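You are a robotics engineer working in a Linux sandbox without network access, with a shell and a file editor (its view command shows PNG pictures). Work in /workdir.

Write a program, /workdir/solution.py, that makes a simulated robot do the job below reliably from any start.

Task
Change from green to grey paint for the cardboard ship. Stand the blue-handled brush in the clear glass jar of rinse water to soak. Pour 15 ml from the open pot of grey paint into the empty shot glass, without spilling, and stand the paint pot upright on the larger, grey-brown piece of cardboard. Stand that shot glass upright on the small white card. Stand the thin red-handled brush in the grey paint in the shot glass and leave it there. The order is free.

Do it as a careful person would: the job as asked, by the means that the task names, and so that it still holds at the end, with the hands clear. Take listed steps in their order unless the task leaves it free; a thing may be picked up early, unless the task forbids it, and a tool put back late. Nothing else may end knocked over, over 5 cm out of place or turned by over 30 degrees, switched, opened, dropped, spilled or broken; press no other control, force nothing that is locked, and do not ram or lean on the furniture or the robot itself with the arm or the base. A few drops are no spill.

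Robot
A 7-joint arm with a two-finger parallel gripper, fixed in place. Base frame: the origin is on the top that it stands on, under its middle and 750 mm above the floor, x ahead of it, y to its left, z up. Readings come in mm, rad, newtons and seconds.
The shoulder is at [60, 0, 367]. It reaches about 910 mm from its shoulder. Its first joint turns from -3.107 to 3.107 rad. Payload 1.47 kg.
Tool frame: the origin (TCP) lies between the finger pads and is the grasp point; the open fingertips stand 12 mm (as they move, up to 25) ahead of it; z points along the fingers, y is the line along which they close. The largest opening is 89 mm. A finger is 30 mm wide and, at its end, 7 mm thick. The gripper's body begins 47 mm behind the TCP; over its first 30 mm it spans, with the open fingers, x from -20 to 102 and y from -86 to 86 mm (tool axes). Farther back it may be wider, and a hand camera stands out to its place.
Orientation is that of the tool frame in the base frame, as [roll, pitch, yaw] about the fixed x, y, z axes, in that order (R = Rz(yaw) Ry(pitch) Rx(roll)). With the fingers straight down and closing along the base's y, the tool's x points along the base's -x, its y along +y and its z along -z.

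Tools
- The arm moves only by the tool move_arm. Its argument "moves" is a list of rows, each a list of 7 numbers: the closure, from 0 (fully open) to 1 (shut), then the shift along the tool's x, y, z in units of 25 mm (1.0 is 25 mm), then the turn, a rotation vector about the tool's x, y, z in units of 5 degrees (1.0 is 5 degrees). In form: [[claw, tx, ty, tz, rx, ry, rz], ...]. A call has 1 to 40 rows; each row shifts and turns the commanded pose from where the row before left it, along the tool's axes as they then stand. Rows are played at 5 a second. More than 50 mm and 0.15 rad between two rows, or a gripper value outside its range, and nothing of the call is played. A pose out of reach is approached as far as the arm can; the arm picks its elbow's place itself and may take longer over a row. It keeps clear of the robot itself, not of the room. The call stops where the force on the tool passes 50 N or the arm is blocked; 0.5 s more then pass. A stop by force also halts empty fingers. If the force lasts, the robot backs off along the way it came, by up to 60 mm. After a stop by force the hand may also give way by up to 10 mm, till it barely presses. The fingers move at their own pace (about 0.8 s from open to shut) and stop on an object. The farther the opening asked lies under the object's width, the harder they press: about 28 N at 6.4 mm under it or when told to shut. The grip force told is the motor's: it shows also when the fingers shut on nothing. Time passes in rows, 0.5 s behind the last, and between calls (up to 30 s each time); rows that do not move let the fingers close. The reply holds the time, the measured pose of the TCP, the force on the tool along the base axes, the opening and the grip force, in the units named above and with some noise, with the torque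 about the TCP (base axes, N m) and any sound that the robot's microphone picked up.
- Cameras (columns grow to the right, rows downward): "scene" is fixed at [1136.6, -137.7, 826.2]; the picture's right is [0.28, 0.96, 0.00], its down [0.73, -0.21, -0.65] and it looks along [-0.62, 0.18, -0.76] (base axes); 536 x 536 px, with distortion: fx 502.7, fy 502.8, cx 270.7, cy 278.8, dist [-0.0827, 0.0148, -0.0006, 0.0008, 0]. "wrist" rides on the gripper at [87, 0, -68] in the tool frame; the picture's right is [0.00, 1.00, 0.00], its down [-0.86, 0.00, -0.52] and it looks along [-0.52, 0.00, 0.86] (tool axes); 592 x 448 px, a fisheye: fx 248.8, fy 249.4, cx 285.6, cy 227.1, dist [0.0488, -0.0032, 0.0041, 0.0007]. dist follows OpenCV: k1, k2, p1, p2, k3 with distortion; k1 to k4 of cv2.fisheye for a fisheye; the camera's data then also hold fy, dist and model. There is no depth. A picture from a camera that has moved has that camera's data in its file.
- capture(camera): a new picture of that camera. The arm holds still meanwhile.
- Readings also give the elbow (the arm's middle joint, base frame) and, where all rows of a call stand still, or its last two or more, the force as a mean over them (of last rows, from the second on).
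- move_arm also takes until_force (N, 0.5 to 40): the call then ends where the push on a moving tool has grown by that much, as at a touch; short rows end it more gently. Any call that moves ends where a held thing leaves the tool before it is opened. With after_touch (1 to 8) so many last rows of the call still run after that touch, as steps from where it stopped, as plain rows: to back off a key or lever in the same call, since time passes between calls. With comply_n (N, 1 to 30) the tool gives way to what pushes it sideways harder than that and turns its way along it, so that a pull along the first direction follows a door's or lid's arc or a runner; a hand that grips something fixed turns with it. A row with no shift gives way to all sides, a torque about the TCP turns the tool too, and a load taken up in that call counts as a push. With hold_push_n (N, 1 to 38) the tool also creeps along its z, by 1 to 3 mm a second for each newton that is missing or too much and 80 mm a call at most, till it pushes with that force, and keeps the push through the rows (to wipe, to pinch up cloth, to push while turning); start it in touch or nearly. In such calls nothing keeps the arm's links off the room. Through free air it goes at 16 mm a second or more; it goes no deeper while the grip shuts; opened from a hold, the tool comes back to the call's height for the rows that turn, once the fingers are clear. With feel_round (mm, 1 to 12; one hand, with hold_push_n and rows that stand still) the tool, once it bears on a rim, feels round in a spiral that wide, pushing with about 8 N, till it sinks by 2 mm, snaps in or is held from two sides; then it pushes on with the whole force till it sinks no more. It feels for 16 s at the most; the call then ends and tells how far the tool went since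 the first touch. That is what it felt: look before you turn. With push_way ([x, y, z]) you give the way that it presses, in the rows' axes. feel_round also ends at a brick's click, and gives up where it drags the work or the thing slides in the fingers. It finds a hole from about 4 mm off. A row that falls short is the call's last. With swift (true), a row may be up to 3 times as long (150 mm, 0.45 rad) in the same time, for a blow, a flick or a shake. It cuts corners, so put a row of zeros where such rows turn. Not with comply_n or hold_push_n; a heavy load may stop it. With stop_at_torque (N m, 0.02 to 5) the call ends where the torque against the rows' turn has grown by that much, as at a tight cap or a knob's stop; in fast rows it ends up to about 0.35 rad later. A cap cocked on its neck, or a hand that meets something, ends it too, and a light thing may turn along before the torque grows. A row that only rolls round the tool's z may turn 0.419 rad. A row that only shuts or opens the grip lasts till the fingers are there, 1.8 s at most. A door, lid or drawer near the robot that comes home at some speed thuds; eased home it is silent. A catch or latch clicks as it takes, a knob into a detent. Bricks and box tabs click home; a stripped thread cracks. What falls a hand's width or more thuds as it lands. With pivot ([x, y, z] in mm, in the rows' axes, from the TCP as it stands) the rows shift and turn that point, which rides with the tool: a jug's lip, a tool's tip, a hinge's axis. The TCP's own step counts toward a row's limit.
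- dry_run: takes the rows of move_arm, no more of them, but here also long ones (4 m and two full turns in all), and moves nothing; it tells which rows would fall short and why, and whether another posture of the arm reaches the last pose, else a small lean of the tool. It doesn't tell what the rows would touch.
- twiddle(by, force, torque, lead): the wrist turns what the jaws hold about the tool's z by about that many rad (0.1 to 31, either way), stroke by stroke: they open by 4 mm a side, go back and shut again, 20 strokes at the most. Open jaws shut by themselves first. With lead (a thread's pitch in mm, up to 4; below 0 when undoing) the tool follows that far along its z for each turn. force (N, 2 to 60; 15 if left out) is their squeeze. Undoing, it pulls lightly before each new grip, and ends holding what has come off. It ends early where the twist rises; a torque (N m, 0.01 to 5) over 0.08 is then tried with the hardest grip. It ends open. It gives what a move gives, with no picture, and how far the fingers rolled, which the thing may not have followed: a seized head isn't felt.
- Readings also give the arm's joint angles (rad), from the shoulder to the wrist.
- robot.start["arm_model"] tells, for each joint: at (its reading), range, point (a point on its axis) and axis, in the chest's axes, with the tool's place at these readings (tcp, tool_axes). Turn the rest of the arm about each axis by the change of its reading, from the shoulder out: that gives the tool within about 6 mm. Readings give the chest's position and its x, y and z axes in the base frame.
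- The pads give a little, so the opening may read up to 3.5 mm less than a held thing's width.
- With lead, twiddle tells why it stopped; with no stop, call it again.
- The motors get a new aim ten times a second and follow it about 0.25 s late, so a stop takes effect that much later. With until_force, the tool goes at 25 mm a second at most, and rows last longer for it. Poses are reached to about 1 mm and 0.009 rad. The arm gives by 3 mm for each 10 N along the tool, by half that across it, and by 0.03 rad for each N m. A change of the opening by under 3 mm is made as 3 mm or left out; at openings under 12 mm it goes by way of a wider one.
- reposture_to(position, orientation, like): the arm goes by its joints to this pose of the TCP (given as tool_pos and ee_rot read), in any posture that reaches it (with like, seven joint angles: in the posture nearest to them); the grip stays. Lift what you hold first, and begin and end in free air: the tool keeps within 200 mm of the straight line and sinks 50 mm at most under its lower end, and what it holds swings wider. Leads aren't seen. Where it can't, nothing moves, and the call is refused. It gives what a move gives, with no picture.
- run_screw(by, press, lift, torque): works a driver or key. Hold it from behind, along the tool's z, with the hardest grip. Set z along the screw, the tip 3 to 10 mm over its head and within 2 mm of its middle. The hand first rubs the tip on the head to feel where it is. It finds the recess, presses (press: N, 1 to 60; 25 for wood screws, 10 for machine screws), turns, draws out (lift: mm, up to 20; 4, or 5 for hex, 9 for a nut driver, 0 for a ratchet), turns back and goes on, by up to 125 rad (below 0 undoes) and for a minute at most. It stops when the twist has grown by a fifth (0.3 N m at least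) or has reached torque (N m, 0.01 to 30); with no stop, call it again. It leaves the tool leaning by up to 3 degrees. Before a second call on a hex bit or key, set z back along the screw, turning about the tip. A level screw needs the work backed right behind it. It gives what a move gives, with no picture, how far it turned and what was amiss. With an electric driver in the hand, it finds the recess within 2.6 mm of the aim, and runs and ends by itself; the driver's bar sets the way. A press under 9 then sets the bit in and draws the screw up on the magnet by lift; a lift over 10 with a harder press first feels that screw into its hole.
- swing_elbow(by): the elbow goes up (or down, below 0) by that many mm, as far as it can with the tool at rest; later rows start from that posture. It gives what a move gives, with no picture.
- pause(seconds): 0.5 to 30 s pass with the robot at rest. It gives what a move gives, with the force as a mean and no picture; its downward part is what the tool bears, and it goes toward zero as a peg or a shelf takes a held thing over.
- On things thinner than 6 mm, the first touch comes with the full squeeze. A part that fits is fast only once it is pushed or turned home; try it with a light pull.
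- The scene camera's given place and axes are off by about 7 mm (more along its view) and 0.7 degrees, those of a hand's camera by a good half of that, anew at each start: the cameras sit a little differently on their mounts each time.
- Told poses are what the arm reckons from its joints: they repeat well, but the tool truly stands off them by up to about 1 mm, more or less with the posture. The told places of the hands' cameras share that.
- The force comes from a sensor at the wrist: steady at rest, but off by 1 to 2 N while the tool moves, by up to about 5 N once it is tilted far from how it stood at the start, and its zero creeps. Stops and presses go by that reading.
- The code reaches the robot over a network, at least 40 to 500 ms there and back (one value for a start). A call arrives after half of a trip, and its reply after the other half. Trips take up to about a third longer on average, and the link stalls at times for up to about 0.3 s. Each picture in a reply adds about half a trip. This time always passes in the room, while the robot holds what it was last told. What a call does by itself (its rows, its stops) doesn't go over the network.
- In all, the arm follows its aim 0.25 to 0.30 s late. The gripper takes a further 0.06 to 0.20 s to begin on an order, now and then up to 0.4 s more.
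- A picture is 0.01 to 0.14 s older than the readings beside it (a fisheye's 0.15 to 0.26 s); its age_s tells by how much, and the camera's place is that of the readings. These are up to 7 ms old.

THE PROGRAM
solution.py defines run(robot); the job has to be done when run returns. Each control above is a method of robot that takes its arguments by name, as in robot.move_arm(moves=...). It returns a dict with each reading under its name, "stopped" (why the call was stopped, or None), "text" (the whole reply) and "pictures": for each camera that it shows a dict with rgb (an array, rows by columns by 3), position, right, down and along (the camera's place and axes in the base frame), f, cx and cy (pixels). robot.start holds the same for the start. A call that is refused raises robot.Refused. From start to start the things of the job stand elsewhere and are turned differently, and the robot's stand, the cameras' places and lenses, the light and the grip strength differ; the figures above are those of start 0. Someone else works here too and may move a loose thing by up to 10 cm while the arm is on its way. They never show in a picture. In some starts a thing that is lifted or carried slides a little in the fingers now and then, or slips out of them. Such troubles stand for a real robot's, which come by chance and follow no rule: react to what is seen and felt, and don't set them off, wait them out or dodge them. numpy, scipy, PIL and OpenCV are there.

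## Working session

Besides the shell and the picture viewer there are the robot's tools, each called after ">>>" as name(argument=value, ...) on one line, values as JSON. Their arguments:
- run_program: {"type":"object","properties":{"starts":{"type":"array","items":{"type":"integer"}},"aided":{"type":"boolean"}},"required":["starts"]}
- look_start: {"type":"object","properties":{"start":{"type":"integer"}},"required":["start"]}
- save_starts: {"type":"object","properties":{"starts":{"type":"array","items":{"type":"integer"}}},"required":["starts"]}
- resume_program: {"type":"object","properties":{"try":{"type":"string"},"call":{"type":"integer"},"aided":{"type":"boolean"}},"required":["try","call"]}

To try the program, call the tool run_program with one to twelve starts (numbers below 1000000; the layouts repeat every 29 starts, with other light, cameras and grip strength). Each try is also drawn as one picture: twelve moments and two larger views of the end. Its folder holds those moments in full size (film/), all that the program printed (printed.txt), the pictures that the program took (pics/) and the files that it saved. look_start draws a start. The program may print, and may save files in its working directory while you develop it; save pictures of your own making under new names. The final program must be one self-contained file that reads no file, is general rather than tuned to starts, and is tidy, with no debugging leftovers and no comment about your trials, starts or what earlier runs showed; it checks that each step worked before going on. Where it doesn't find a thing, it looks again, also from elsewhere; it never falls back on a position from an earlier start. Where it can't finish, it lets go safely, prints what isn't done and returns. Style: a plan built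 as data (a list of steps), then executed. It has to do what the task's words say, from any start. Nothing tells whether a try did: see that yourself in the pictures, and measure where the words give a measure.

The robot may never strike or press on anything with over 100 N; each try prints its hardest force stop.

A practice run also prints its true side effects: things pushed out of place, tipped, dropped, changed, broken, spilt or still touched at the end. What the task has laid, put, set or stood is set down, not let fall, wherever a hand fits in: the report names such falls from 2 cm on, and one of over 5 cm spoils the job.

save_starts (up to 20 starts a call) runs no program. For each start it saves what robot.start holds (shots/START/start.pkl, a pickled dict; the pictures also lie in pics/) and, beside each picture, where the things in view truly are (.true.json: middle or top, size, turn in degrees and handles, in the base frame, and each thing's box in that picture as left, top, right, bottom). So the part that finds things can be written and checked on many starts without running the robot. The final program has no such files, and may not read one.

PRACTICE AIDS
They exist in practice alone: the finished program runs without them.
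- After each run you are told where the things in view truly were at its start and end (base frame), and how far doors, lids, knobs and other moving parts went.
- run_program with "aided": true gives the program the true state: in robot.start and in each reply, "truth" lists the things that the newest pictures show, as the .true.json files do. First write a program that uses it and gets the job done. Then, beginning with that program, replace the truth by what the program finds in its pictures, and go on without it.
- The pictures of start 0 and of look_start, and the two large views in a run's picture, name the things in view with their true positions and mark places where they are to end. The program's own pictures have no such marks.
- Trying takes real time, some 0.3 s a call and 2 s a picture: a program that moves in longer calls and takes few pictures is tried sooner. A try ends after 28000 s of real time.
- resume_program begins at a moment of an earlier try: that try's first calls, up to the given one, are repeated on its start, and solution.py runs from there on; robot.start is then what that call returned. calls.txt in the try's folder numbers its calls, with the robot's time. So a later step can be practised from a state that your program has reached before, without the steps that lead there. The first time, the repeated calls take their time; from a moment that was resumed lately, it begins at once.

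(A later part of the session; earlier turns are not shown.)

```bash
cd /workdir && cat dev/parts/70_job.py
```

```text
# ---------------------------------------------------------------- the steps

def shifted(thing, before, after):
    """How far the farthest part of a thing has come."""
    distance = np.linalg.norm((after.centre - before.centre)[:2])
    if isinstance(thing, Vessel):
        return distance
    folds = 2 if isinstance(thing, Sheet) else 1
    return distance + thing.length / 2 * abs(wrap(folds * (after.heading - before.heading))) / folds


def dip(peak, hold):
    """The pot's tilts, row by row: from its rest briskly to near the peak, slowly up to it, and back after the hold."""
    return np.r_[np.linspace(REST, peak - 12, 2 + int((peak - 12 - REST) / 5))[1:], peak - np.arange(10, -1, -2),
                 [peak] * round(5 * hold), np.linspace(peak, REST, 2 + int((peak - REST) / 6))[1:]]


class Job:
    """The steps of the job. Each raises Trouble where it did not work, and may then be run again."""

    def __init__(self, robot):
        self.arm, self.desk, self.planner, self.way = Arm(robot), None, None, None
        self.grip = self.first_grip = None      # how the load sits now, and how it was taken
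        self.firm = True                        # whether it was last seen near where it was taken
        self.surveys, self.poured, self.tilt, self.sounded = 0, 0.0, 50.0, None

    # ------------------------------------------------------------ looking

    def survey(self):
        self.arm.open_to(OPENING)
        self.surveys += 1
        return survey(self.arm, (0, 9, -9)[(self.surveys - 1) % 3] * DEG)

    def find_things(self):
        views, heading = self.survey()
        self.desk = Desk(views, heading)
        self.planner = Planner(self.arm, self.desk)
        for thing in THINGS:
            self.desk.note(thing, find(thing, views, Sighting(polar(430, heading, 0), 0.0, 0.0), 520, 2.0, self.desk.may_hold))
        print('  scores', [round(self.desk.places[thing].score, 2) for thing in THINGS])
        for thing in THINGS:
            if self.desk.places[thing].score < SURE:
                self.search(thing)

    def look(self):
        """Takes a picture, and learns from it of free room and of how the load sits in the hand."""
        view = self.arm.look()
        self.desk.carve(view)
        if self.grip:
            if not self.loaded():
                raise Trouble(f"the {self.grip.thing.name} is not in the hand")
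            grip, score = (seat_vessel if isinstance(self.grip.thing, Vessel) else seat_brush)(view, self.first_grip)
            self.grip = grip if score > 0.1 else self.grip
            self.firm = score > 0.1 and np.linalg.norm(grip.foot - self.first_grip.foot) < 15
            print('  seat', (grip.foot - self.first_grip.foot).round(1), round(score, 2), self.arm.width, DEVG(self))
        return view

    def spot(self, thing, views, half=115, slack=0):
        """Notes where the pictures show the thing, if farther than slack from its known place; tells whether they do."""
        known = self.desk.places[thing]
        place = find(thing, views, known, half, 1.5 if half < 200 else 2.0, self.desk.may_hold)
        print('  spot', thing.name, round(place.score, 2), round(shifted(thing, known, place), 1), DEV(thing, place))
        shift = shifted(thing, known, place)
        if place.score >= SURE and (shift >= slack or known.score < SURE):
            self.desk.note(thing, place)
        return place.score >= SURE or (known.score >= SURE and shift < 7 and place.score >= SURE / 2)

    def search(self, thing):
        """Looks for a thing from above, from one side after another, and with an empty hand all over the desk."""
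        centre, views = self.desk.places[thing].centre, []
        for aside in (0, 90, -90):
            self.travel(self.planner.viewpoint(centre + aside * level(bearing(centre) + np.pi / 2), self.grip))
            views.append(self.look())
            if self.spot(thing, views, 280 if isinstance(thing, Brush) else 130):
                return
        if not self.grip:
            self.travel(self.planner.viewpoint(self.desk.centre + 130 * UP, None))
            if self.spot(thing, self.survey()[0], 700):
                return
        raise Trouble(f"the {thing.name} is not in sight")

    # ------------------------------------------------------------ moving, taking and leaving things

    def travel(self, way):
        print('  way', round(way.cost), round(min(way.gap, 99)), way.q.round(1), end=' ')
        self.way = way
        self.arm.travel(self.planner.route(way, self.grip), way.start)
        print(np.abs(self.arm.q - way.q).max().round(2))

    def come_to(self, thing, plan, slack=0):
        """Goes to the start of a planned way and looks; plans anew until the thing is where the plan has it."""
        for _ in range(4):
            before, way = self.desk.places[thing], plan()
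            self.travel(way)
            if not self.spot(thing, [self.look()], slack=slack):
                self.search(thing)
            elif shifted(thing, before, self.desk.places[thing]) < 20:
                return way
        raise Trouble(f"the {thing.name} is not where the hand expects it")

    def loaded(self):
        """Whether the opening fits the thing that the hand should hold."""
        return abs(self.arm.width - 2 * self.grip.thing.radius) < 3.5

    def need_firm(self):
        if not self.firm:
            raise Trouble(f"the {self.grip.thing.name} has slid in the fingers")

    def take(self, thing, *uses):
        """Picks a thing up, with a grip that suits what is to be done with it."""
        if self.grip:
            return
        arm, places, grip = self.arm, self.desk.places, None

        def plan():
            nonlocal grip
            grip = self.planner.grip(thing, *uses)[0]
            return self.planner.pick(grip)

        arm.open_to(thing.gape)
        if places[thing].score < SURE:
            self.search(thing)
            arm.open_to(thing.gape)
        way = self.come_to(thing, plan)
        poses = only(pick_ways(grip, places[thing], way.choice))
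        p, frame = poses[-1]
        if isinstance(thing, Vessel):
            before = places[thing]
            arm.go(p - 60 * frame[:, 2], step=25)
            if not self.spot(thing, [self.look()], slack=5) or places[thing] is not before:
                arm.follow(poses[:1])
                raise Trouble(f"the {thing.name} has moved")
            arm.go(p, step=15, until_force=8)
        else:
            arm.follow(poses[:-1] + [(p + 8 * UP, frame)], step=30, until_force=8)
            touched = arm.touch(p - 6 * UP, 5)
            print('  touch', touched, (arm.p - p).round(1), arm.width)
            sink = (thing.gape / 2 - thing.radius) * abs(frame[2, 1])
            arm.attempt([(at(p, min(arm.p[2] - sink, p[2] + 2) - 0.7), frame)])
        arm.open_to(0)
        self.grip, self.first_grip, self.firm = grip, grip, True
        print('  grip', arm.width, (arm.p - p).round(1), DEVG(self), round(grip.cost))
        if not self.loaded():
            self.let_go(thing.gape)
            arm.follow(poses[:1], step=25)
            raise Trouble(f"the fingers did not close on the {thing.name}")
        arm.go(arm.aim[0] + 25 * UP, step=8)
        self.look()
        self.need_firm()

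    def let_go(self, opening):
        self.arm.open_to(opening)
        self.grip = None

    def lower(self, p, frame):
        """Lowers the load until it meets what is under it, about at the pose, lets it go and backs away."""
        arm, grip = self.arm, self.grip
        arm.go(p + 18 * UP, frame, step=20)
        touched = arm.touch(p - 15 * UP, 3)
        print('  touch', touched, (arm.p - p).round(1), DEVG(self))
        if not touched or not self.loaded():
            raise Trouble(f"the {grip.thing.name} did not come to rest")
        if isinstance(grip.thing, Vessel):
            self.desk.note(grip.thing, Sighting(arm.p + arm.frame @ grip.foot, 0.0, 1.0))
        self.let_go(grip.thing.gape)
        arm.go(arm.p - 120 * frame[:, 2], step=25)

    def set_down(self, spot, way):
        """Stands the vessel in the hand on a spot, from the start of a way there, and sees where it stands."""
        vessel = self.grip.thing
        _, over, _, down = only(place_ways(self.grip, spot, way.choice))
        self.arm.go(*over, step=25)
        self.lower(*down)
        view = self.look()
        if not self.spot(vessel, [view]):
            self.search(vessel)
        return view

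    def put_back(self):
        """Returns the load to where it was taken from."""
        thing = self.grip.thing
        grip = self.grip if isinstance(thing, Vessel) else self.first_grip
        way = self.planner.pick(grip)
        self.travel(way)
        p, frame = only(pick_ways(grip, self.desk.places[thing], way.choice))[-1]
        self.arm.go(p + 60 * UP, step=25)
        self.lower(p, frame)

    # ------------------------------------------------------------ the steps of the plan

    def ready_glass(self):
        spot = self.planner.pouring_place(grips(POT)[1])
        if spot is not self.desk.places[GLASS] or self.grip:
            self.take(GLASS, lambda grip: self.planner.place(grip, spot))
            way = self.planner.place(self.grip, spot)
            self.travel(way)
            self.look()
            self.set_down(spot, way)

    def gauge(self):
        """Sees how much paint is in the glass under the pot's lip."""
        before, view = self.desk.places[GLASS], self.look()
        if not self.spot(GLASS, [view], 20) or shifted(GLASS, before, self.desk.places[GLASS]) > 8:
            raise Trouble("the shot glass has moved")
        height, score = paint_level(view, self.desk.places[GLASS].centre)
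        if score > 0.13:
            self.poured = millilitres(height)
        elif self.poured > 6:
            raise Trouble("the paint in the shot glass is not in sight")
        print('  poured', round(self.tilt, 1), round(self.poured, 1), round(score, 2))
        return self.poured

    def pour(self, amount):
        """Tips the pot again and again, each time farther and for less long, and gauges the paint in between."""
        arm, places = self.arm, self.desk.places
        self.take(POT, lambda grip: self.planner.pour(grip, places[GLASS]),
                  lambda grip: self.planner.place(grip, places[CARDBOARD], CARDBOARD))
        heading = self.come_to(GLASS, lambda: self.planner.pour(self.grip, places[GLASS])).choice[0, 0]

        def tilted(angles):
            return [pour_pose(self.grip, places[GLASS], heading, angle * DEG) for angle in angles]

        arm.follow(tilted([0]), step=25)
        try:
            arm.follow(tilted(np.linspace(0, REST, 8)))
            while (missing := amount - self.gauge()) > 0.6:
                self.need_firm()
                hold, step, lead = (np.interp(missing, DOSES[:, 0], column) for column in DOSES.T[1:])
                self.tilt += step
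                beyond = max(self.tilt + lead - STEEPEST, 0)
                if beyond > 20:
                    raise Trouble("no more paint comes from the pot")
                arm.follow(tilted(dip(self.tilt + lead - beyond, hold + 0.15 * beyond)))
        finally:
            now = np.arccos(min(1, arm.frame[2] @ self.grip.axes[:, 2])) / DEG
            arm.attempt(tilted(np.linspace(now, 0, 2 + int(now / 6))[1:]))

    def stand_on(self, vessel, sheet):
        places = self.desk.places

        def plan(grip):
            return self.planner.place(grip, places[sheet], sheet)

        if self.grip or outside(sheet, places[sheet], places[vessel].centre) > -vessel.radius:
            self.take(vessel, plan)
            way = self.come_to(sheet, lambda: plan(self.grip))
            view = self.set_down(Sighting(at(places[sheet].centre, sheet.top), 0.0, 1.0), way)
            if not self.spot(sheet, [view], slack=12):
                self.search(sheet)
        print('  inside', outside(sheet, places[sheet], places[vessel].centre).round(1))
        if outside(sheet, places[sheet], places[vessel].centre) > -vessel.radius:
            raise Trouble(f"the {vessel.name} does not stand well on the {sheet.name}")

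    def stand_in(self, brush, vessel):
        arm, places = self.arm, self.desk.places
        self.take(brush, lambda grip: self.planner.stand(grip, vessel))
        way = self.come_to(vessel, lambda: self.planner.stand(self.grip, vessel), slack=7)

        def poses():
            return only(stand_ways(self.grip, vessel, places[vessel], way.choice))[1:]

        self.need_firm()
        arm.go(*poses()[0], step=25)
        self.look()
        self.need_firm()
        over, inside, leant, away = poses()
        touched = (arm.attempt([over, (inside[0] + 20 * UP, inside[1])], step=12, until_force=3)
                   and arm.touch(inside[0] - 7 * UP, 2.5))
        early = arm.p[2] - inside[0][2]
        print('  touch', touched, (arm.p - inside[0]).round(1), DEVG(self))
        # A touch as deep as the desk counts only if it comes again after another look at the vessel.
        sure, self.sounded = early > -2.5 or self.sounded is places[vessel], places[vessel]
        if not (touched and sure and self.loaded()):
            self.firm = False
            arm.follow([over], step=15)
            raise Trouble(f"the {brush.name} did not meet the floor of the {vessel.name}")
        lift = (early + 2) * UP
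        arm.follow([(inside[0] + lift, inside[1]), (leant[0] + lift, leant[1])], swing=0.05)
        self.let_go(RELEASE)
        self.desk.stand(brush, resting(brush, vessel, places[vessel], way.choice[0, 1]))
        arm.go(away[0] + lift, step=20)
        if not stands_in(self.look(), brush, vessel, places[vessel]):
            self.travel(self.planner.viewpoint(places[vessel].centre + vessel.top * UP, None))
            if not stands_in(self.look(), brush, vessel, places[vessel]):
                self.desk.lose(brush, places[vessel].centre)
                raise Trouble(f"the {brush.name} does not stand in the {vessel.name}")

    def withdraw(self):
        self.travel(self.planner.viewpoint(polar(480, bearing(self.arm.p), 150), None))

    # ------------------------------------------------------------ trying, and giving up

    def recover(self):
        """After trouble: notes a load that is gone, and puts down one that has slid far."""
        if self.way:
            self.planner.failed.append(self.way.start[0])
        if self.grip:
            self.arm.open_to(0)
            if not self.loaded():
                self.desk.lose(self.grip.thing, self.arm.p)
                self.grip = None
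            elif not self.firm:
                self.put_back()

    def carry_out(self, step, arguments):
        """Tries a step until it has worked; tells whether it has."""
        for attempt in range(ATTEMPTS):
            try:
                if attempt:
                    self.recover()
                step(self, *arguments)
                return True
            except (Trouble, self.arm.robot.Refused) as trouble:
                print(f"  {trouble}")
        return False

    def give_up(self):
        """Puts down what the hand holds, and takes the hand away."""
        if self.grip:
            self.put_back()
        if self.desk:
            self.withdraw()


PLAN = [
    ("find the things on the desk", Job.find_things, ()),
    ("have the shot glass where it can be poured into", Job.ready_glass, ()),
    ("pour 15 ml of grey paint into the shot glass", Job.pour, (15.0,)),
    ("stand the paint pot on the cardboard", Job.stand_on, (POT, CARDBOARD)),
    ("stand the shot glass on the white card", Job.stand_on, (GLASS, CARD)),
    ("stand the blue brush in the rinse jar", Job.stand_in, (BLUE, JAR)),
    ("stand the red brush in the shot glass", Job.stand_in, (RED, GLASS)),
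    ("take the hand away", Job.withdraw, ()),
]


def run(robot):
    job = Job(robot)
    for number, (label, step, arguments) in enumerate(PLAN):
        print(label)
        if not job.carry_out(step, arguments):
            job.carry_out(Job.give_up, ())
            for label, _, _ in PLAN[number:]:
                print(f"NOT DONE: {label}")
            return
    print(f"Done, with about {job.poured:.1f} ml of paint in the shot glass.")
```

```bash
cd /workdir && cat dev/head.py dev/parts/05_things.py dev/parts/10_geometry.py dev/parts/20_view.py dev/parts/25_calib.py dev/parts/30_find.py dev/parts/35_level.py
```

```text
from dataclasses import dataclass, replace

import cv2
import numpy as np
from scipy import ndimage, optimize
from scipy.spatial import cKDTree
from scipy.spatial.transform import Rotation
DEG = np.pi / 180
UP = np.array([0.0, 0.0, 1.0])
SHOULDER = np.array([60.0, 0.0, 367.0])
OPENING = 89.0
MOUNT = np.array([87.0, 0.0, -68.0])
SURVEY_HEIGHT = 305.0
CELL = 7.0
STAND = (-160, -130, 60), (150, 255, 125)
REACH = 649.0                               # of the wrist, from the shoulder
PAD = 15.0                                  # half the width of a finger
LIP = 17.5                                  # radius of the pot's pouring edge
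PAST = 4.0                                  # how far the lip is held past the middle of the glass
STEEP = 12 * DEG                            # the lean of a brush on its way into a vessel
RELEASE = 50.0                              # the opening that lets a standing brush go
SURE = 0.3                                  # the least score of a sighting that is trusted
ATTEMPTS = 8
REST, STEEPEST = 35.0, 90.0                 # tilts of the pot over the glass, in degrees
DOSES = np.array([                          # ml missing, hold (s), tilt added, and more of it for so short a hold
    (0.6, 0.0, 0.6, 7.3), (1.5, 0.0, 1.3, 7.3), (3.5, 0.4, 2.5, 5.0), (6.5, 1.4, 4.5, 2.0), (12.0, 3.0, 10.0, 0.0)])


# ---------------------------------------------------------------- the things of the job (mm)

@dataclass(frozen=True, eq=False)
class Vessel:
    name: str
    radius: float       # widest outer radius
    top: float          # height of the rim
    rim: float          # radius of the line that the rim shows in a picture
    mouth: float        # inner radius at the rim
    floor: float        # height of the inner floor
    floor_radius: float
    gape: float = 80.0  # the opening with which the hand comes to it


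@dataclass(frozen=True)
class Sheet:
    name: str
    length: float
    width: float
    top: float


@dataclass(frozen=True)
class Brush:
    name: str
    length: float
    head: float         # bristles and ferrule
    radius: float
    channel: int        # the colour of the handle: 0 red, 2 blue
    pinches: tuple      # where it may be taken, from the tip
    gape: float = 24.0


POT = Vessel("grey paint pot", 22.0, 50.0, 17.8, 17.0, 2.0, 20.0)
GLASS = Vessel("shot glass", 21.3, 50.0, 19.3, 18.6, 8.0, 14.25)
JAR = Vessel("rinse jar", 32.0, 85.0, 27.5, 26.0, 4.0, 27.0)
CARDBOARD = Sheet("cardboard", 150.0, 90.0, 3.0)
CARD = Sheet("white card", 110.0, 70.0, 2.0)
RED = Brush("red brush", 188.0, 51.0, 3.0, 0, (100, 113, 128, 150))
BLUE = Brush("blue brush", 253.0, 51.0, 4.0, 2, (140, 155))
THINGS = (CARD, CARDBOARD, POT, JAR, GLASS, RED, BLUE)


@dataclass
class Sighting:
    centre: np.ndarray  # on the desk
    heading: float      # of a sheet's long side, or towards a brush's bristles
    score: float


# ---------------------------------------------------------------- geometry

def unit(v):
    return v / np.linalg.norm(v, axis=-1, keepdims=True)


def turn(vector):
    """Rotation matrices of rotation vectors."""
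    vector = np.asarray(vector, float)
    return Rotation.from_rotvec(vector.reshape(-1, 3)).as_matrix().reshape(vector.shape + (3,))


def turn_between(a, b):
    """Rotation vectors, in base axes, that take the orientations a to b."""
    m = b @ np.swapaxes(a, -1, -2)
    return Rotation.from_matrix(m.reshape(-1, 3, 3)).as_rotvec().reshape(m.shape[:-1])


def wrap(angle):
    return (angle + np.pi) % (2 * np.pi) - np.pi


def level(heading):
    """Horizontal unit vectors."""
    heading = np.asarray(heading, float)
    return np.stack([np.cos(heading), np.sin(heading), np.zeros_like(heading)], -1)


def at(xy, z):
    return np.array([xy[0], xy[1], z], float)


def bearing(p):
    """Direction of a place as seen from the shoulder."""
    return np.arctan2(p[..., 1] - SHOULDER[1], p[..., 0] - SHOULDER[0])


def span(p):
    """Horizontal distance of a place from the shoulder."""
    return np.hypot(p[..., 0] - SHOULDER[0], p[..., 1] - SHOULDER[1])


def polar(radius, heading, z):
    return at(SHOULDER, z) + np.asarray(radius)[..., None] * level(heading)


def facing(heading, pitch):
    """Tool orientation that points along heading, pitch below level, with the camera on top."""
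    heading, pitch = np.broadcast_arrays(np.asarray(heading, float), np.asarray(pitch, float))
    s, c = np.sin(pitch)[..., None], np.cos(pitch)[..., None]
    x, z = s * level(heading) + c * UP, c * level(heading) - s * UP
    return np.stack([x, np.cross(z, x), z], -1)


def fingertip(width):
    """How far the fingertips stand ahead of the TCP."""
    return np.interp(width, [0, 22, 44, 67, OPENING], [25, 24.5, 22.5, 18.5, 12])


# ---------------------------------------------------------------- pictures

class View:
    """A picture together with the camera that took it."""

    def __init__(self, picture, p, frame, width, mount):
        self.p, self.frame, self.width = p, frame, width
        self.rgb = np.asarray(picture["rgb"], np.float32)
        u, _, v = np.linalg.svd(np.array([picture["right"], picture["down"], picture["along"]], float))
        self.axes = u @ v
        self.focus = np.array([picture["f"], picture.get("fy", picture["f"])])
        self.middle = np.array([picture["cx"], picture["cy"]])
        self.dist = np.array(picture["dist"], float)
        self.log = np.log(cv2.GaussianBlur(self.rgb, (0, 0), 0.7) + 8)
        red, green, blue = np.moveaxis(self.log, -1, 0)
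        yellow = green - blue - 0.6 * np.abs(red - green - 0.1)
        plain = (yellow > 0.22) & (green > 3.5)
        self.wood = yellow / (np.percentile(yellow[plain], 60) if plain.sum() > 500 else 0.36)
        self.wood_shade = np.median(self.rgb[plain, 1]) if plain.sum() > 500 else 130.0
        self.green, self.red = green - np.maximum(red, blue), red - np.maximum(green, blue)
        self.seat(mount)

    def project(self, points):
        q = (np.asarray(points, float) - self.place) @ self.axes.T
        r = np.hypot(q[..., 0], q[..., 1]) + 1e-9
        t = np.arctan2(r, q[..., 2])
        gain = t * np.polyval([*self.dist[3::-1], 1], t * t) / r
        uv = q[..., :2] * gain[..., None] * self.focus + self.middle
        uv[t > 1.1] = -1000
        return uv

    def hide(self, low, high):
        """Marks a box, given in the tool's axes, as blocking the sight."""
        ticks = [np.linspace(a, b, 6) for a, b in zip(low, high)]
        uv = self.project(self.p + np.stack(np.meshgrid(*ticks), -1).reshape(-1, 3) @ self.frame.T)
        uv = uv[uv[:, 0] > -999]
        if len(uv) > 2:
            cv2.fillConvexPoly(self.clear, cv2.convexHull(uv.round().astype(np.int32)), 0)

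    def seat(self, mount):
        """Sets the camera's place on the hand, and masks the hand in the picture."""
        self.place = self.p + self.frame @ mount
        self.clear = np.ones(self.rgb.shape[:2], np.float32)
        self.clear[int(self.project([self.p + self.frame @ (22, 0, -40.5)])[0, 1]):] = 0
        half, tip = self.width / 2, fingertip(self.width)
        for s in (1, -1):
            self.hide((-17, s * (half - 1), tip - 38), (17, s * (half + 12), tip + 2))
            self.hide((-18, s * half, tip - 60), (20, s * (half + 24), tip - 34))
            self.hide((-16, s * half, tip - 75), (20, s * (half + 45), tip - 54))

    def read(self, points, *layers):
        """The layers' values at points in space, followed by where those points are in sight."""
        uv = self.project(points).astype(np.float32)
        shape, count = uv.shape[:-1], uv.size // 2
        flat = np.resize(uv, (-(-count // 1024), 1024, 2))
        values = []
        for layer in layers + (self.clear,):
            taken = cv2.remap(layer, flat, None, cv2.INTER_LINEAR)
            values.append(taken.reshape((-1,) + layer.shape[2:])[:count].reshape(shape + layer.shape[2:]))
        return (*values[:-1], values[-1] > 0.99)


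def lattice(centre, half, step, z):
    """A square of points at one height; rows run along x and columns along y."""
    ticks = np.arange(-half, half + step / 2, step)
    x, y = np.meshgrid(centre[0] + ticks, centre[1] + ticks, indexing="ij")
    return np.stack([x, y, np.full_like(x, z)], -1)


def camera_mount(views):
    """Where the camera truly sits in the tool frame, from the outline of the open fingers."""
    view = views[-1]
    bright = np.minimum(np.max([view.rgb.mean(2) for view in views], 0), np.float32(90))
    edge, outward, half = [], [], view.width / 2 + 0.7
    for s in (1, -1):
        for run_, normal in (([(x, s * half, 12) for x in np.linspace(-12, 11, 12)], (0, -0.7 * s, 0.7)),
                             ([(-15, s * half, z) for z in np.linspace(-16, 9, 12)], (-0.7, -0.7 * s, 0)),
                             ([(15, s * (half + y), 12) for y in np.linspace(3, 5.5, 8)], (0.7, 0, 0.7)),
                             ([(15, s * (half + 7), z) for z in np.linspace(1, 9, 6)], (0.7, 0.7 * s, 0))):
            edge += run_
            outward += [normal] * len(run_)
    edge, outward = view.p + np.array(edge) @ view.frame.T, np.array(outward) @ view.frame.T
    best = np.zeros(3)
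    for step, count, gap in ((1.5, 9, 1.5), (0.5, 4, 0.7), (0.15, 5, 0.4)):
        ticks = step * np.arange(-count, count + 1)
        shifts = best + np.stack(np.meshgrid(ticks, ticks, ticks), -1).reshape(-1, 3)
        seen = edge - (shifts @ view.axes)[:, None]
        contrast = view.read(seen + gap * outward, bright)[0] - view.read(seen - gap * outward, bright)[0]
        best = shifts[np.argmax(contrast.mean(1))]
    return (view.place + best @ view.axes - view.p) @ view.frame


# ---------------------------------------------------------------- finding things

def disc(radius):
    size = 2 * max(1, int(round(radius))) + 1
    return cv2.getStructuringElement(cv2.MORPH_ELLIPSE, (size, size))


def ring_kernel(radius, step):
    ticks = step * np.arange(-int(radius / step) - 2, int(radius / step) + 3)
    kernel = np.maximum(0, 1 - np.abs(np.hypot(ticks[:, None], ticks) - radius) / step)
    return (kernel / kernel.sum()).astype(np.float32)


def smear(image, kernel):
    return cv2.filter2D(np.asarray(image, np.float32), -1, kernel, borderType=cv2.BORDER_CONSTANT)


def ramp(value, low, high):
    return np.clip((value - low) / (high - low), 0, 1)


def fuse(views, grid, evidence, reach=480):
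    """The mean over the views of evidence(view, grid) -> (values, seen); near views count more."""
    total, weights = np.zeros((2,) + grid.shape[:2], np.float32)
    for view in views:
        distance = np.linalg.norm(grid[..., :2] - view.place[:2], axis=-1)
        near = distance < reach
        if near.sum() < 100:
            continue
        box = ndimage.find_objects(near.astype(np.int8))[0]
        values, seen = evidence(view, grid[box])
        weight = seen * np.maximum(1 - distance[box] / reach, 0)
        total[box] += weight * values
        weights[box] += weight
    return total / np.maximum(weights, 0.3), weights > 0.1


def vessel_evidence(thing, step, slack):
    """Scores places by a thin rim of the vessel's size, bright for the pot and dark for glass, and by what is under it."""
    def evidence(view, grid):
        shade, seen = view.read(grid + thing.top * UP, view.log[..., 1].copy())
        hat = cv2.MORPH_TOPHAT if thing is POT else cv2.MORPH_BLACKHAT
        line = ramp(cv2.morphologyEx(shade, hat, disc(4.5 / step)), 0.03, 0.22) * seen
        on, inside, outside = (ring_kernel(thing.rim + d, step) for d in (0, -6, 7))
        shown = smear(seen, on)
        rim = smear(line, on) / np.maximum(shown, 0.5) - 0.5 * (smear(line, inside) + smear(line, outside))
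        rim = cv2.dilate(rim, disc(slack / step))
        green, red, wood, _ = view.read(grid + 0.4 * thing.top * UP, view.green, view.red, view.wood)
        core = disc(0.45 * thing.radius / step) / disc(0.45 * thing.radius / step).sum()
        if thing is POT:
            body = smear(ramp(wood, 0.6, 0.3) * ramp(green, 0.2, 0.08) * ramp(red, 0.5, 0.3), core) ** 2
        elif thing is GLASS:
            capped = view.read(grid + thing.top * UP, view.red)[0]
            body = smear(ramp(green, 0.3, 0.15) * ramp(capped, 0.5, 0.35), core) ** 2
        else:
            body = smear(ramp(green, -0.08, 0.06), core)
        lit = smear(ramp(shade - np.log(view.wood_shade + 8), -1.2, -0.8) * seen, outside) / np.maximum(smear(seen, outside), 0.3)
        return np.maximum(rim, 0) * body * lit ** 2, shown > 0.55
    return evidence


def rim_contrast(thing, view, shade, centres, around):
    """How clearly a rim shows around each of the centres."""
    sign = 1 if thing is POT else -1
    (on, seen), (inner, _), (outer, clear) = (view.read(centres[:, None] + (thing.rim + d) * around, shade) for d in (0, -2.2, 2.4))
    line = np.minimum(sign * (on - inner), sign * (on - outer) + 0.1)
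    return (np.clip(line, 0, 0.7) * (seen & clear)).mean(1)


def centre_rim(thing, view, centre):
    """The rim's centre from one near picture, to a fraction of a millimetre."""
    shade, around = np.log(view.rgb.mean(2) + 25), level(np.arange(0, 360, 6) * DEG)
    for step, count in ((0.7, 6), (0.15, 5)):
        centres = lattice(centre, step * count, step, centre[2]).reshape(-1, 3)
        centre = centres[np.argmax(rim_contrast(thing, view, shade, centres + thing.top * UP, around))]
    return centre


def find_vessel(thing, views, known, half, step, may_hold):
    grid = lattice(known.centre, half + 2 * thing.radius, step, known.centre[2])
    score = fuse(views, grid, vessel_evidence(thing, step, 4 if len(views) > 1 else 1))[0] * may_hold(thing, grid)
    score = cv2.GaussianBlur(score, (0, 0), 0.7)
    best = np.unravel_index(np.argmax(score), score.shape)
    return Sighting(centre_rim(thing, views[0], grid[best]) if len(views) == 1 else grid[best], 0.0, float(score[best]))


def box_kernel(length, width, heading, step):
    reach = int(np.hypot(length, width) / 2 / step) + 1
    ticks = step * np.arange(-reach, reach + 1)
    along = ticks[:, None] * np.cos(heading) + ticks * np.sin(heading)
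    across = ticks * np.cos(heading) - ticks[:, None] * np.sin(heading)
    return np.maximum(np.abs(along) - length / 2, np.abs(across) - width / 2)


def find_sheet(thing, views, known, half, step, may_hold):
    """A rectangle of the sheet's size that is plain and not wood, with wood around it."""
    step = 2.25 * step
    grid = lattice(known.centre, half + thing.length / 2, step, thing.top)

    def woody(view, points):
        wood, seen = view.read(points, view.wood)
        return ramp(wood, 0.15, 0.6), seen

    def papery(view, points):
        log, wood, seen = view.read(points, view.log, view.wood)
        rough = cv2.morphologyEx(log[..., 1], cv2.MORPH_GRADIENT, disc(1))
        pale = log[..., 1] - np.log(view.wood_shade + 8)
        tone = ramp(pale, -0.05, 0.15) if thing is CARD else ramp(pale, 0.45, 0.25) * ramp(pale, -1.3, -0.9)
        return ramp(wood, 0.6, 0.3) * ramp(rough, 0.22, 0.1) * tone, seen

    (wood, seen), (paper, _) = fuse(views, grid, woody), fuse(views, grid, papery)
    best, possible = Sighting(known.centre, 0.0, -1.0), may_hold(thing, grid)
    for heading in np.arange(0, 180, 5) * DEG:
        outside = box_kernel(thing.length + 24, thing.width + 24, heading, step) + 12
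        parts = [part / part.sum() for part in (outside < -4, (outside > -9) & (outside < 0), (outside > 0) & (outside < 9))]
        filled = smear(paper, parts[0]) / np.maximum(smear(seen, parts[0]), 0.7)
        border = (smear(wood, parts[2]) / np.maximum(smear(seen, parts[2]), 0.6)
                  - smear(wood, parts[1]) / np.maximum(smear(seen, parts[1]), 0.6))
        score = filled * border * possible
        peak = np.unravel_index(np.argmax(score), score.shape)
        if score[peak] > best.score:
            best = Sighting(at(grid[peak], 0), heading, float(score[peak]))
    return best


def handle_hue(thing, view):
    """How far the colour of the brush's handle stands out over the other two."""
    return view.log[..., thing.channel] - np.maximum(view.log[..., 1], view.log[..., 2 - thing.channel])


def find_brush(thing, views, known, half, step, may_hold):
    """A thin line of the handle's colour and length, with the head at one end and nothing at the other."""
    grid = lattice(known.centre, half + thing.length / 2, step, thing.radius)

    def coloured(view, points):
        tint, sight = view.read(points, ramp(handle_hue(thing, view), 0.25, 0.6))
        return cv2.dilate(tint, disc(1)) if len(views) > 1 else tint, sight

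    def darker(view, points):
        log, wood, sight = view.read(points, view.log, view.wood)
        dark = cv2.morphologyEx(log[..., 1], cv2.MORPH_BLACKHAT, disc(9 / step))
        plain = cv2.morphologyEx(wood, cv2.MORPH_BLACKHAT, disc(9 / step))
        return np.maximum(ramp(dark, 0.15, 0.45), ramp(plain, 0.15, 0.5)), sight

    (colour, seen), (head, _) = fuse(views, grid, coloured), fuse(views, grid, darker)

    def sample(layer, points):
        return ndimage.map_coordinates(layer, np.moveaxis((points - grid[0, 0])[..., :2] / step, -1, 0), order=1)

    thin = colour - cv2.morphologyEx(colour, cv2.MORPH_OPEN, disc(10 / step))
    labels, _ = ndimage.label((thin > 0.3) & may_hold(thing, grid), np.ones((3, 3)))
    best = Sighting(known.centre, 0.0, 0.0)
    for label in np.flatnonzero(np.bincount(labels.ravel()) * step ** 2 > 100)[1:]:
        points = grid[labels == label]
        for _ in range(3):
            middle = points.mean(0)
            axis = np.linalg.svd(points - middle, full_matrices=False)[2][0]
            offsets = grid - middle
            beside = np.abs(offsets @ np.cross(UP, axis)) < thing.radius + 3
            points = grid[beside & (thin > 0.3) & (np.abs(offsets @ axis) < thing.length - thing.head)]
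        for way in (axis, -axis):
            along = np.arange(-thing.length - 20, thing.length + 20, 1.0)
            line = middle + along[:, None] * way
            handle, length = int(thing.length - thing.head), int(thing.length)
            on = sample(seen.astype(np.float32), line)
            tint, mark = sample(thin, line), sample(head, line) * (1 - sample(colour, line))
            fit = (np.correlate((2 * tint - 0.8) * on, np.r_[-np.ones(10), np.ones(handle), -np.ones(length - handle + 10)])
                   + np.correlate(2 * mark * on, np.r_[-np.ones(10), np.zeros(handle), np.ones(length - handle), -np.ones(10)]))
            first = int(np.argmax(fit))
            reversed_ = known.score >= SURE and way @ level(known.heading) < 0
            score = fit[first] / (1.2 * handle + 2.8 * thing.head + 16) - 0.35 * reversed_
            if score > best.score and tint[first + 10:first + 10 + handle].mean() > 0.35:
                best = Sighting(at(line[first + 10] + (thing.length - 1) / 2 * way, 0), np.arctan2(way[1], way[0]), score)
    return best


def find(thing, views, known, half, step, may_hold):
    """The best sighting of the thing within half of where it is known or thought to be."""
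    finder = {Vessel: find_vessel, Sheet: find_sheet, Brush: find_brush}[type(thing)]
    return finder(thing, views, known, half, step, may_hold)


# ---------------------------------------------------------------- the paint in the glass

def bore(z):
    """The inner radius of the glass at a height."""
    return np.interp(z, (GLASS.floor, GLASS.top), (GLASS.floor_radius, GLASS.mouth))


def millilitres(z):
    low, high = GLASS.floor_radius, bore(z)
    return np.pi / 3000 * (z - GLASS.floor) * (low * low + low * high + high * high)


def paint_level(view, centre):
    """The height at which a disc as wide as the glass best fits the grey seen through its mouth, and how well."""
    heights = np.arange(GLASS.floor + 2, GLASS.top - 3, 0.25)
    shifts = lattice((0, 0), 0.6, 0.3, 0).reshape(-1, 1, 1, 3)
    around = level(np.arange(0, 360, 5) * DEG)
    edge = centre + shifts + heights[:, None, None] * UP + (bore(heights) - 0.3)[:, None, None] * around
    sight = view.place - edge
    through = edge + sight * ((centre[2] + GLASS.top - edge[..., 2]) / sight[..., 2])[..., None] - centre
    grey = (view.rgb[..., 2] - view.rgb[..., 0]) / (cv2.blur(view.rgb.mean(2), (9, 9)) + 10)
    (inner, _), (outer, seen) = (view.read(edge + d * around, cv2.GaussianBlur(grey, (0, 0), 0.6)) for d in (-0.7, 0.7))
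    seen &= np.hypot(through[..., 0], through[..., 1]) < GLASS.mouth - 2
    score = ((inner - outer) * seen).sum(-1) / np.maximum(seen.sum(-1), 20) * (1 - 0.25 * (shifts[..., 0, :] ** 2).sum(-1))
    best = np.unravel_index(np.argmax(score), score.shape)
    return heights[best[1]], score[best]
```

```bash
cd /workdir && cat dev/parts/40_arm.py dev/parts/45_survey.py dev/parts/50_desk.py dev/parts/62_seat.py
```

```text
# ---------------------------------------------------------------- the arm

class Chain:
    """The arm's kinematics, for many postures at once."""

    def __init__(self, start):
        model, axes = start["arm_model"], np.array(start["chest axes"], float).T
        origin = np.array(start["chest position"], float)
        self.zero, self.limits = np.array(model["at"]), np.array(model["range"])
        self.points = np.array(model["point"]) @ axes.T + origin
        self.axes = unit(np.array(model["axis"]) @ axes.T)
        self.cross = np.array([np.cross(np.eye(3), axis) for axis in self.axes])
        self.tcp = axes @ np.array(model["tcp"]) + origin
        self.tool = axes @ np.array(model["tool_axes"]).T

    def forward(self, q):
        """Tool places and orientations, and a point and the direction of each joint's axis."""
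        frame, shift = np.tile(np.eye(3), (len(q), 1, 1)), np.zeros((len(q), 3))
        points, axes = [], []
        for point, axis, cross, angle in zip(self.points, self.axes, self.cross, (q - self.zero).T):
            points.append(frame @ point + shift)
            axes.append(frame @ axis)
            angle = angle[:, None, None]
            frame = frame @ (np.eye(3) + np.sin(angle) * cross + (1 - np.cos(angle)) * (cross @ cross))
            shift = points[-1] - frame @ point
        return frame @ self.tcp + shift, frame @ self.tool, np.stack(points, 1), np.stack(axes, 1)

    @staticmethod
    def seed(p, frame, bend):
        """Elbow-up postures to start solving from, with the wrist bent one way or the other."""
        q = np.tile([0.0, 0.5, 0.0, 1.7, 0.0, 0.0, 0.0], (len(p), 1))
        q[:, 0], q[:, 5] = bearing(p - 247 * frame[:, :, 2]), 0.8 * bend
        side = np.cross(UP, level(q[:, 0]))
        q[:, 6] = np.arctan2(-np.sum(side * frame[:, :, 0], 1), -np.sum(side * frame[:, :, 1], 1))
        return q

    def settle(self, q, error, rounds, ease, before_round=None):
        """Damped least squares within the joints' ranges. error(p, frame) is a shift and a turn, nan where free."""
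        low, high = self.limits.T + [[0.08], [-0.08]]
        change = np.zeros_like(q)
        for _ in range(rounds):
            q = before_round(q) if before_round else q
            p, frame, points, axes = self.forward(q)
            miss = error(p, frame) / (300, 300, 300, 1, 1, 1)
            jacobian = np.concatenate([np.cross(axes, p[:, None] - points) / 300, axes], 2) * ~np.isnan(miss[:, None])
            miss = np.nan_to_num(miss)
            weighted = jacobian * (ease * np.clip(np.where(change > 0, high - q, q - low) / 0.1, 1e-3, 1))[..., None]
            gram = np.swapaxes(jacobian, 1, 2) @ weighted + 2e-4 * np.eye(6)
            change = (weighted @ np.linalg.solve(gram, miss[..., None]))[..., 0]
            change *= np.minimum(1, 0.35 / (np.abs(change).max(1, keepdims=True) + 1e-9))
            q = np.clip(q + change, low, high)
        return q, 300 * np.linalg.norm(miss, axis=1)

    def solve(self, p, frame, q, rounds=30):
        """Postures near q for the poses, and the miss of each in mm."""
        return self.settle(q, lambda now, now_frame: np.hstack([p - now, turn_between(now_frame, frame)]), rounds,
                           np.array([1, 1, 0.03, 1, 1, 1, 1]))

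    def bands(self, first, last, upright, count=17):
        """Short ways from postures to postures that hold the height, and keep an axis of the tool upright if one is given."""
        heights = np.linspace(self.forward(first)[0][:, 2], self.forward(last)[0][:, 2], count, axis=1).ravel()

        def tighten(q):
            q = q.reshape(len(first), count, 7)
            q[:, 0], q[:, -1] = first, last
            q[:, 1:-1] = (q[:, :-2] + q[:, 1:-1] + q[:, 2:]) / 3
            return q.reshape(-1, 7)

        def error(p, frame):
            miss = np.full((len(p), 6), np.nan)
            miss[:, 2] = heights - p[:, 2]
            if upright is not None:
                miss[:, 3:5] = np.cross(frame @ upright, UP)[:, :2]
            return miss

        q = np.linspace(first, last, count, axis=1).reshape(-1, 7)
        return self.settle(q, error, 40, np.array([1, 1, 0.1, 1, 1, 1, 1]), tighten)[0].reshape(len(first), count, 7)

    def corners(self, path):
        """As few of a path's postures as give nearly the same path when joined by straight lines."""
        run_ = np.r_[0, np.cumsum(np.linalg.norm(np.diff(path, axis=0), axis=1) + 1e-6)]
        p, frames, _, _ = self.forward(path)
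        short_p, short_frames, _, _ = self.forward(path[0] + (run_ / run_[-1])[:, None] * (path[-1] - path[0]))
        off = np.maximum(np.linalg.norm(p - short_p, axis=1) / 20, np.linalg.norm(turn_between(frames, short_frames), axis=1) / 0.12)
        if len(path) > 2 and (off.max() > 1 or np.linalg.norm(p[-1] - p[0]) > 400):
            k = np.argmax(off) if off.max() > 1 else len(path) // 2
            return self.corners(path[:k + 1]) + self.corners(path[k:])
        return [path[-1]]


class Trouble(Exception):
    """A step did not work; it may be tried again."""


class Arm:
    """Moves the tool through poses given in the base frame, and takes pictures."""

    def __init__(self, robot):
        self.robot, self.chain = robot, Chain(robot.start)
        self.claw, self.mount, self.told_mounts = 0.0, MOUNT, []
        self.note(robot.start)
        self.aim = self.p, self.frame

    def note(self, reply):
        self.p = np.array(reply["tool_pos"], float)
        self.frame = Rotation.from_euler("xyz", reply["ee_rot"]).as_matrix()
        self.q = np.array(reply["joint angles"], float)
        self.width = reply["gripper_width"]
        self.stopped = reply["stopped"]

    def arrived(self, p, frame):
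        """Whether the tool stands at the pose; the next rows start from it if so."""
        there = (not self.stopped and np.linalg.norm(self.p - p) < 3
                 and np.linalg.norm(turn_between(self.frame, frame)) < 0.025)
        self.aim = (p, frame) if there else (self.p, self.frame)
        return there

    def rows(self, way, step, swing):
        """Rows of move_arm that lead straight from pose to pose, and the pose after each."""
        (p, frame), rows, poses = self.aim, [], []
        for goal, goal_frame in way:
            shift, spin = goal - p, turn_between(frame, goal_frame)
            count = int(max(np.linalg.norm(shift) / step, np.linalg.norm(spin) / swing, 0.01) + 0.999)
            for _ in range(count):
                row = [self.claw, *(shift @ frame / count / 25), *(spin @ frame / count / (5 * DEG))]
                rows.append([float(value) for value in row])
                p, frame = p + shift / count, turn(spin / count) @ frame
                poses.append((p, frame))
        return rows, poses

    def attempt(self, way, step=48, swing=0.14, **options):
        """Goes along the poses; tells whether the last one was reached."""
        rows, poses = self.rows(way, step, swing)
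        for first in range(0, len(rows), 40):
            self.note(self.robot.move_arm(moves=rows[first:first + 40], **options))
            if not self.arrived(*poses[min(first + 40, len(rows)) - 1]):
                return False
        return True

    def follow(self, way, step=48, swing=0.14, **options):
        if not self.attempt(way, step, swing, **options):
            raise Trouble(f"the arm stopped short ({self.stopped or 'out of reach'})")

    def go(self, p, frame=None, **options):
        self.follow([(p, self.aim[1] if frame is None else frame)], **options)

    def touch(self, p, force):
        """Creeps towards a place; tells whether something was met on the way."""
        self.attempt([(p, self.aim[1])], step=1.5, until_force=force)
        return bool(self.stopped)

    def swing_to(self, q, pose=None):
        """Goes by the joints to a posture; by way of rows where the arm will not."""
        p, frame = pose or [value[0] for value in self.chain.forward(q[None])[:2]]
        try:
            self.note(self.robot.reposture_to(position=p.tolist(), like=q.tolist(),
                                              orientation=Rotation.from_matrix(frame).as_euler("xyz").tolist()))
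        except self.robot.Refused as why:
            print('  refused', why)
            between = self.chain.forward(np.linspace(self.q, q, 3 + int(np.abs(q - self.q).max() / 0.1))[1:-1])
            self.attempt([*zip(*between[:2]), (p, frame)], step=30)
        return self.arrived(p, frame)

    def travel(self, path, pose):
        """Follows a path of postures, which ends in the pose."""
        for q in self.chain.corners(path)[:-1]:
            self.swing_to(q)
            if self.stopped:
                raise Trouble(f"the arm was stopped ({self.stopped})")
        if not self.swing_to(path[-1], pose) and not self.attempt([pose]):
            raise Trouble(f"the arm stopped short ({self.stopped or 'out of reach'})")

    def open_to(self, width):
        self.claw = float(np.clip(1 - width / OPENING, 0, 1))
        self.note(self.robot.move_arm(moves=[[self.claw, 0, 0, 0, 0, 0, 0]] * 2))

    def look(self):
        picture = self.robot.capture(camera="wrist")["pictures"]["wrist"]
        self.told_mounts.append((picture["position"] - self.p) @ self.frame)
        p = picture["position"] - self.frame @ np.mean(self.told_mounts, 0)
        return View(picture, p, self.frame, self.width, self.mount)


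def desk_sector(views):
    """The bearings between which the far part of the desk lies."""
    bearings = np.arange(-110, 111) * DEG
    ring = polar(np.arange(720, 860, 10.0)[:, None], bearings, 0)
    votes = sum(seen & (wood > 0.7) for wood, seen in (view.read(ring, view.wood) for view in views))
    wood = ndimage.binary_opening((votes >= 2).mean(0) > 0.3, iterations=2)
    if not wood.any():
        raise Trouble("the desk is not in sight")
    return bearings[wood][[0, -1]]


def survey(arm, twist):
    """Pictures of the whole desk from high above it, and the bearing of its middle."""
    def look_from(radius, heading, pitch):
        p, frame = polar(radius, heading + twist, SURVEY_HEIGHT), facing(heading + twist, pitch * DEG)
        q, _ = arm.chain.solve(p[None], frame[None], arm.chain.seed(p[None], frame[None], 1))
        arm.travel(arm.chain.bands(arm.q[None], q, None)[0], (p, frame))
        return arm.look()

    side = 1 if bearing(arm.p) > 0 else -1
    views = [look_from(380, side * heading * DEG, 73) for heading in (72, 36, 0, -36, -72)]
    low, high = desk_sector(views)
    headings = low + (high - low) * np.array([0.15, 0.55, 0.95])[::side]
    views += [look_from(540, heading, 62) for heading in headings]
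    views += [look_from(700, heading, 58) for heading in headings[::-1]]
    views += [look_from(300, headings.mean() + side * heading * DEG, 86) for heading in (-22, 28)]
    arm.mount = camera_mount(views)
    for view in views:
        view.seat(arm.mount)
    return views, headings.mean()


# ---------------------------------------------------------------- the desk and what stands on it

def desk_top(grid, vote):
    """The rectangle that takes in the most votes for wood."""
    best = np.zeros(vote.shape, bool)
    for heading in np.arange(0, 90) * DEG:
        strips = [np.ones(vote.shape, bool)] * 2
        for k in (0, 1, 0, 1):
            bins = ((grid - grid[0, 0]) @ level(heading + k * np.pi / 2) / CELL).astype(int)
            bins -= bins.min()
            total = np.cumsum(np.bincount(bins.ravel(), (vote * strips[1 - k]).ravel()))
            last = np.argmax(total - np.minimum.accumulate(total))
            strips[k] = (bins > np.argmin(total[:last + 1])) & (bins <= last)
        if vote[strips[0] & strips[1]].sum() > vote[best].sum():
            best = strips[0] & strips[1]
    return best


def block(low, high, step=12):
    ticks = [np.linspace(a, b, int((b - a) / step) + 2) for a, b in zip(low, high)]
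    return np.stack(np.meshgrid(*ticks), -1).reshape(-1, 3)


def tube(centre, radius, top):
    ring = centre + radius * level(np.arange(0, 360, 15) * DEG)
    return (ring + np.arange(top, 0, -8.0)[:, None, None] * UP).reshape(-1, 3)


def outside(thing, place, points):
    """How far points lie outside the footprint of a thing."""
    offset = points - place.centre
    if isinstance(thing, Vessel):
        return np.hypot(offset[..., 0], offset[..., 1]) - thing.radius
    width = thing.width if isinstance(thing, Sheet) else 3 * thing.radius
    return np.maximum(np.abs(offset @ level(place.heading)) - thing.length / 2,
                      np.abs(offset @ level(place.heading + np.pi / 2)) - width / 2)


class Desk:
    """Where the things of the job are, and the room that is not known to be free."""

    def __init__(self, views, heading):
        self.centre = polar(400, heading, 0)
        self.grid = lattice(self.centre, 630, CELL, 0)
        self.heights = np.arange(0, 225, 8.0)
        wood, seen = fuse(views, self.grid, lambda view, points: view.read(points, np.float32(view.wood > 0.68)), 900)
        blue, _ = fuse(views, self.grid, lambda view, points: view.read(points, view.log[..., 2] - view.log[..., 0]), 900)
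        self.top = ndimage.binary_erosion(desk_top(self.grid, np.where(seen & (span(self.grid) > 300), wood - 0.35, 0.02)))
        wall = ndimage.binary_opening(blue > 0.3, iterations=5) & (span(self.grid) > 350) & ndimage.binary_dilation(self.top, iterations=7)
        wall = self.grid[wall & ~self.top][::3] + np.arange(0, 500, 25.0)[:, None, None] * UP
        self.fixed = np.vstack([wall.reshape(-1, 3), block(*STAND), tube(np.zeros(3), 70, 450)])
        self.solid = np.repeat(self.top[..., None], len(self.heights), 2)
        self.sightings = np.zeros(self.solid.shape, np.int16)
        self.accounted = np.zeros(self.top.shape, bool)
        self.places, self.standing, self.trees = {}, {}, {}
        for view in views:
            self.carve(view)

    def carve(self, view):
        """Frees the room through which a picture shows the bare desk, or the red cap of the closed paint pot."""
        cells = np.nonzero(self.solid)
        heights, bare = self.heights[cells[2]], np.float32(view.wood > 0.68)
        low = np.maximum(bare, cv2.dilate(np.float32(view.red > 0.7), disc(4)))
        bare, low, seen = view.read(self.grid[cells[:2]] + heights[:, None] * UP, cv2.erode(bare, disc(1)), cv2.erode(low, disc(1)))
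        self.solid[cells] = ~(seen & (np.where(heights > POT.top + 10, low, bare) > 0.9))
        self.sightings[cells] += seen
        self.trees = {}

    def may_hold(self, thing, points):
        """Whether the thing can be at these points: on the desk before the robot, and not where another vessel is."""
        cells = np.moveaxis((points - self.grid[0, 0])[..., :2] / CELL, -1, 0)
        free = ndimage.map_coordinates(self.top, cells, order=0) & (points @ unit(at(self.centre, 0)) > 90)
        for other, place in self.places.items():
            if isinstance(thing, Vessel) and isinstance(other, Vessel) and other is not thing:
                free &= outside(other, place, points) > 8
        return free

    def note(self, thing, place):
        if isinstance(thing, Vessel):
            place.centre[2] = sum(sheet.top for sheet in (CARD, CARDBOARD)
                                  if outside(sheet, self.places[sheet], place.centre) < 0)
        self.places[thing] = place
        self.accounted |= outside(thing, place, self.grid) < 14
        self.trees = {}

    def stand(self, brush, ends):
        self.standing[brush], self.trees = ends, {}

    def lose(self, thing, near):
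        """Notes that the thing has to be searched for."""
        self.places[thing], self.trees = Sighting(at(near, 0), 0.0, 0.0), {}
        self.standing.pop(thing, None)

    def clutter(self):
        """Points of all that rises from the desk and is not a thing of the job."""
        layer = self.solid[..., 0] & ~self.accounted
        layer = ndimage.binary_dilation(ndimage.binary_opening(layer, np.ones((2, 2)))) & layer
        points = [self.grid[layer]]
        for k, z in list(enumerate(self.heights))[1:]:
            layer = (ndimage.binary_dilation(layer) if k % 2 else layer) & self.solid[..., k] & ~self.accounted
            if z > 125:
                layer &= self.sightings[..., k] >= 4
            points.append(self.grid[layer] + z * UP)
            if k == 2:      # paint may stand in a glass, which the pictures show as free room
                points += [self.grid[layer] + z * UP for z in (30, 40, GLASS.top)]
        return np.vstack(points)

    def obstacles(self, *but):
        """A search tree of all that is in the way, but for the things named."""
        if but in self.trees:
            return self.trees[but]
        points = [self.fixed, self.clutter()]
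        for thing, place in self.places.items():
            if thing in but or isinstance(thing, Sheet):
                continue
            if isinstance(thing, Vessel):
                points.append(tube(place.centre, thing.radius, thing.top))
            elif thing in self.standing:
                points.append(np.linspace(*self.standing[thing], 30))
            else:
                along = np.linspace(-0.5, 0.5, 30)[:, None] * thing.length * level(place.heading)
                points.append(at(place.centre, 2 * thing.radius) + along)
        self.trees[but] = cKDTree(np.vstack(points), balanced_tree=False)
        return self.trees[but]


# ---------------------------------------------------------------- how a thing sits in the hand

def offsets(steps, counts):
    """All combinations of up to so many steps either way."""
    return combinations(*[step * np.arange(-count, count + 1) for step, count in zip(steps, counts)])


def seat_vessel(view, grip):
    """The grip with the vessel shifted to where the picture shows its rim."""
    thing = grip.thing
    shade = np.log(cv2.GaussianBlur(view.rgb.mean(2), (0, 0), 0.8) + 25) * (1 if thing is POT else -1)
    radii = np.array([16.35, 17.75, 19.15] if thing is POT else [16.2, 17.8, 18.6, 19.4, 21.0])
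    rings = radii[:, None, None] * level(np.arange(0, 360, 8) * DEG) @ grip.axes.T
    top, shift = grip.foot + thing.top * grip.axes[:, 2], np.zeros(3)
    for steps, counts in (((0.9, 0.8, 0.9), (26, 1, 26)), ((0.3, 0.3, 0.3), (4, 2, 4))):
        shifts = shift + offsets(steps, counts)
        values = view.read(view.p + (top + shifts[:, None, None] + rings) @ view.frame.T, shade)[0]
        line = values[:, 1:-1].max(1)
        score = np.clip(np.minimum(line - values[:, 0], line - values[:, -1]), 0, 0.4).mean(1)
        shift = shifts[np.argmax(score - 0.001 * np.linalg.norm(shifts, axis=1))]
    return replace(grip, foot=grip.foot + shift * (1, 0, 1)), score.max()


def seat_brush(view, grip):
    """The grip with the brush slid and turned to where the picture shows the two ends of its handle."""
    thing, axis = grip.thing, grip.axes[:, 2]
    pinch, near, best = -grip.foot[0] / axis[0], np.array([1.0, 3.0, 6.0]), np.zeros(4)
    colour = cv2.blur(np.clip(handle_hue(thing, view), 0, 1), (3, 1))

    def tint(along):
        points = (feet + aside[:, None] * (0, 1, 0))[:, None] + along[:, None] * (turns @ axis)[:, None]
        return view.read(view.p + points @ view.frame.T, colour)[0].mean(1)

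    for steps, counts in (((2, 2, 1, 0.8), (32, 12, 5, 1)), ((0.7, 0.7, 0.5, 0.4), (3, 3, 2, 1))):
        choices = best + offsets(steps, counts)
        slide, swing, skew, aside = choices.T
        turns = turn(np.c_[0 * swing, swing, skew] * DEG)
        feet = grip.foot + pinch * axis - (pinch + slide)[:, None] * (turns @ axis)
        ends = tint(thing.head + near) - tint(thing.head - near) + tint(thing.length - near) - tint(thing.length + near)
        score = ends + tint(np.linspace(thing.head + 10, thing.length - 10, 8))
        k = np.argmax(score - np.abs(choices) @ (0.002, 0.008, 0.008, 0))
        best = choices[k]
    return replace(grip, foot=feet[k], axes=turns[k] @ grip.axes), score[k] / 10


def stands_in(view, brush, vessel, place):
    """Whether the picture shows the brush's handle rising from the vessel."""
    choices = combinations(np.arange(0, 360, 4) * DEG, (0.6, 0.8, 0.9, 1.0, 1.1))
    lines = np.array([np.linspace(*resting(brush, vessel, place, *choice), 30)[12:28] for choice in choices])
    tint, seen = view.read(lines, cv2.dilate(ramp(handle_hue(brush, view), 0.45, 0.7), disc(2)))
    score = (tint * seen).sum(1) / np.maximum(seen.sum(1), 8)
    print('  stands', choices[np.argmax(score)].round(2), score.max().round(2), seen[np.argmax(score)].sum())
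    return score.max() > 0.7
```

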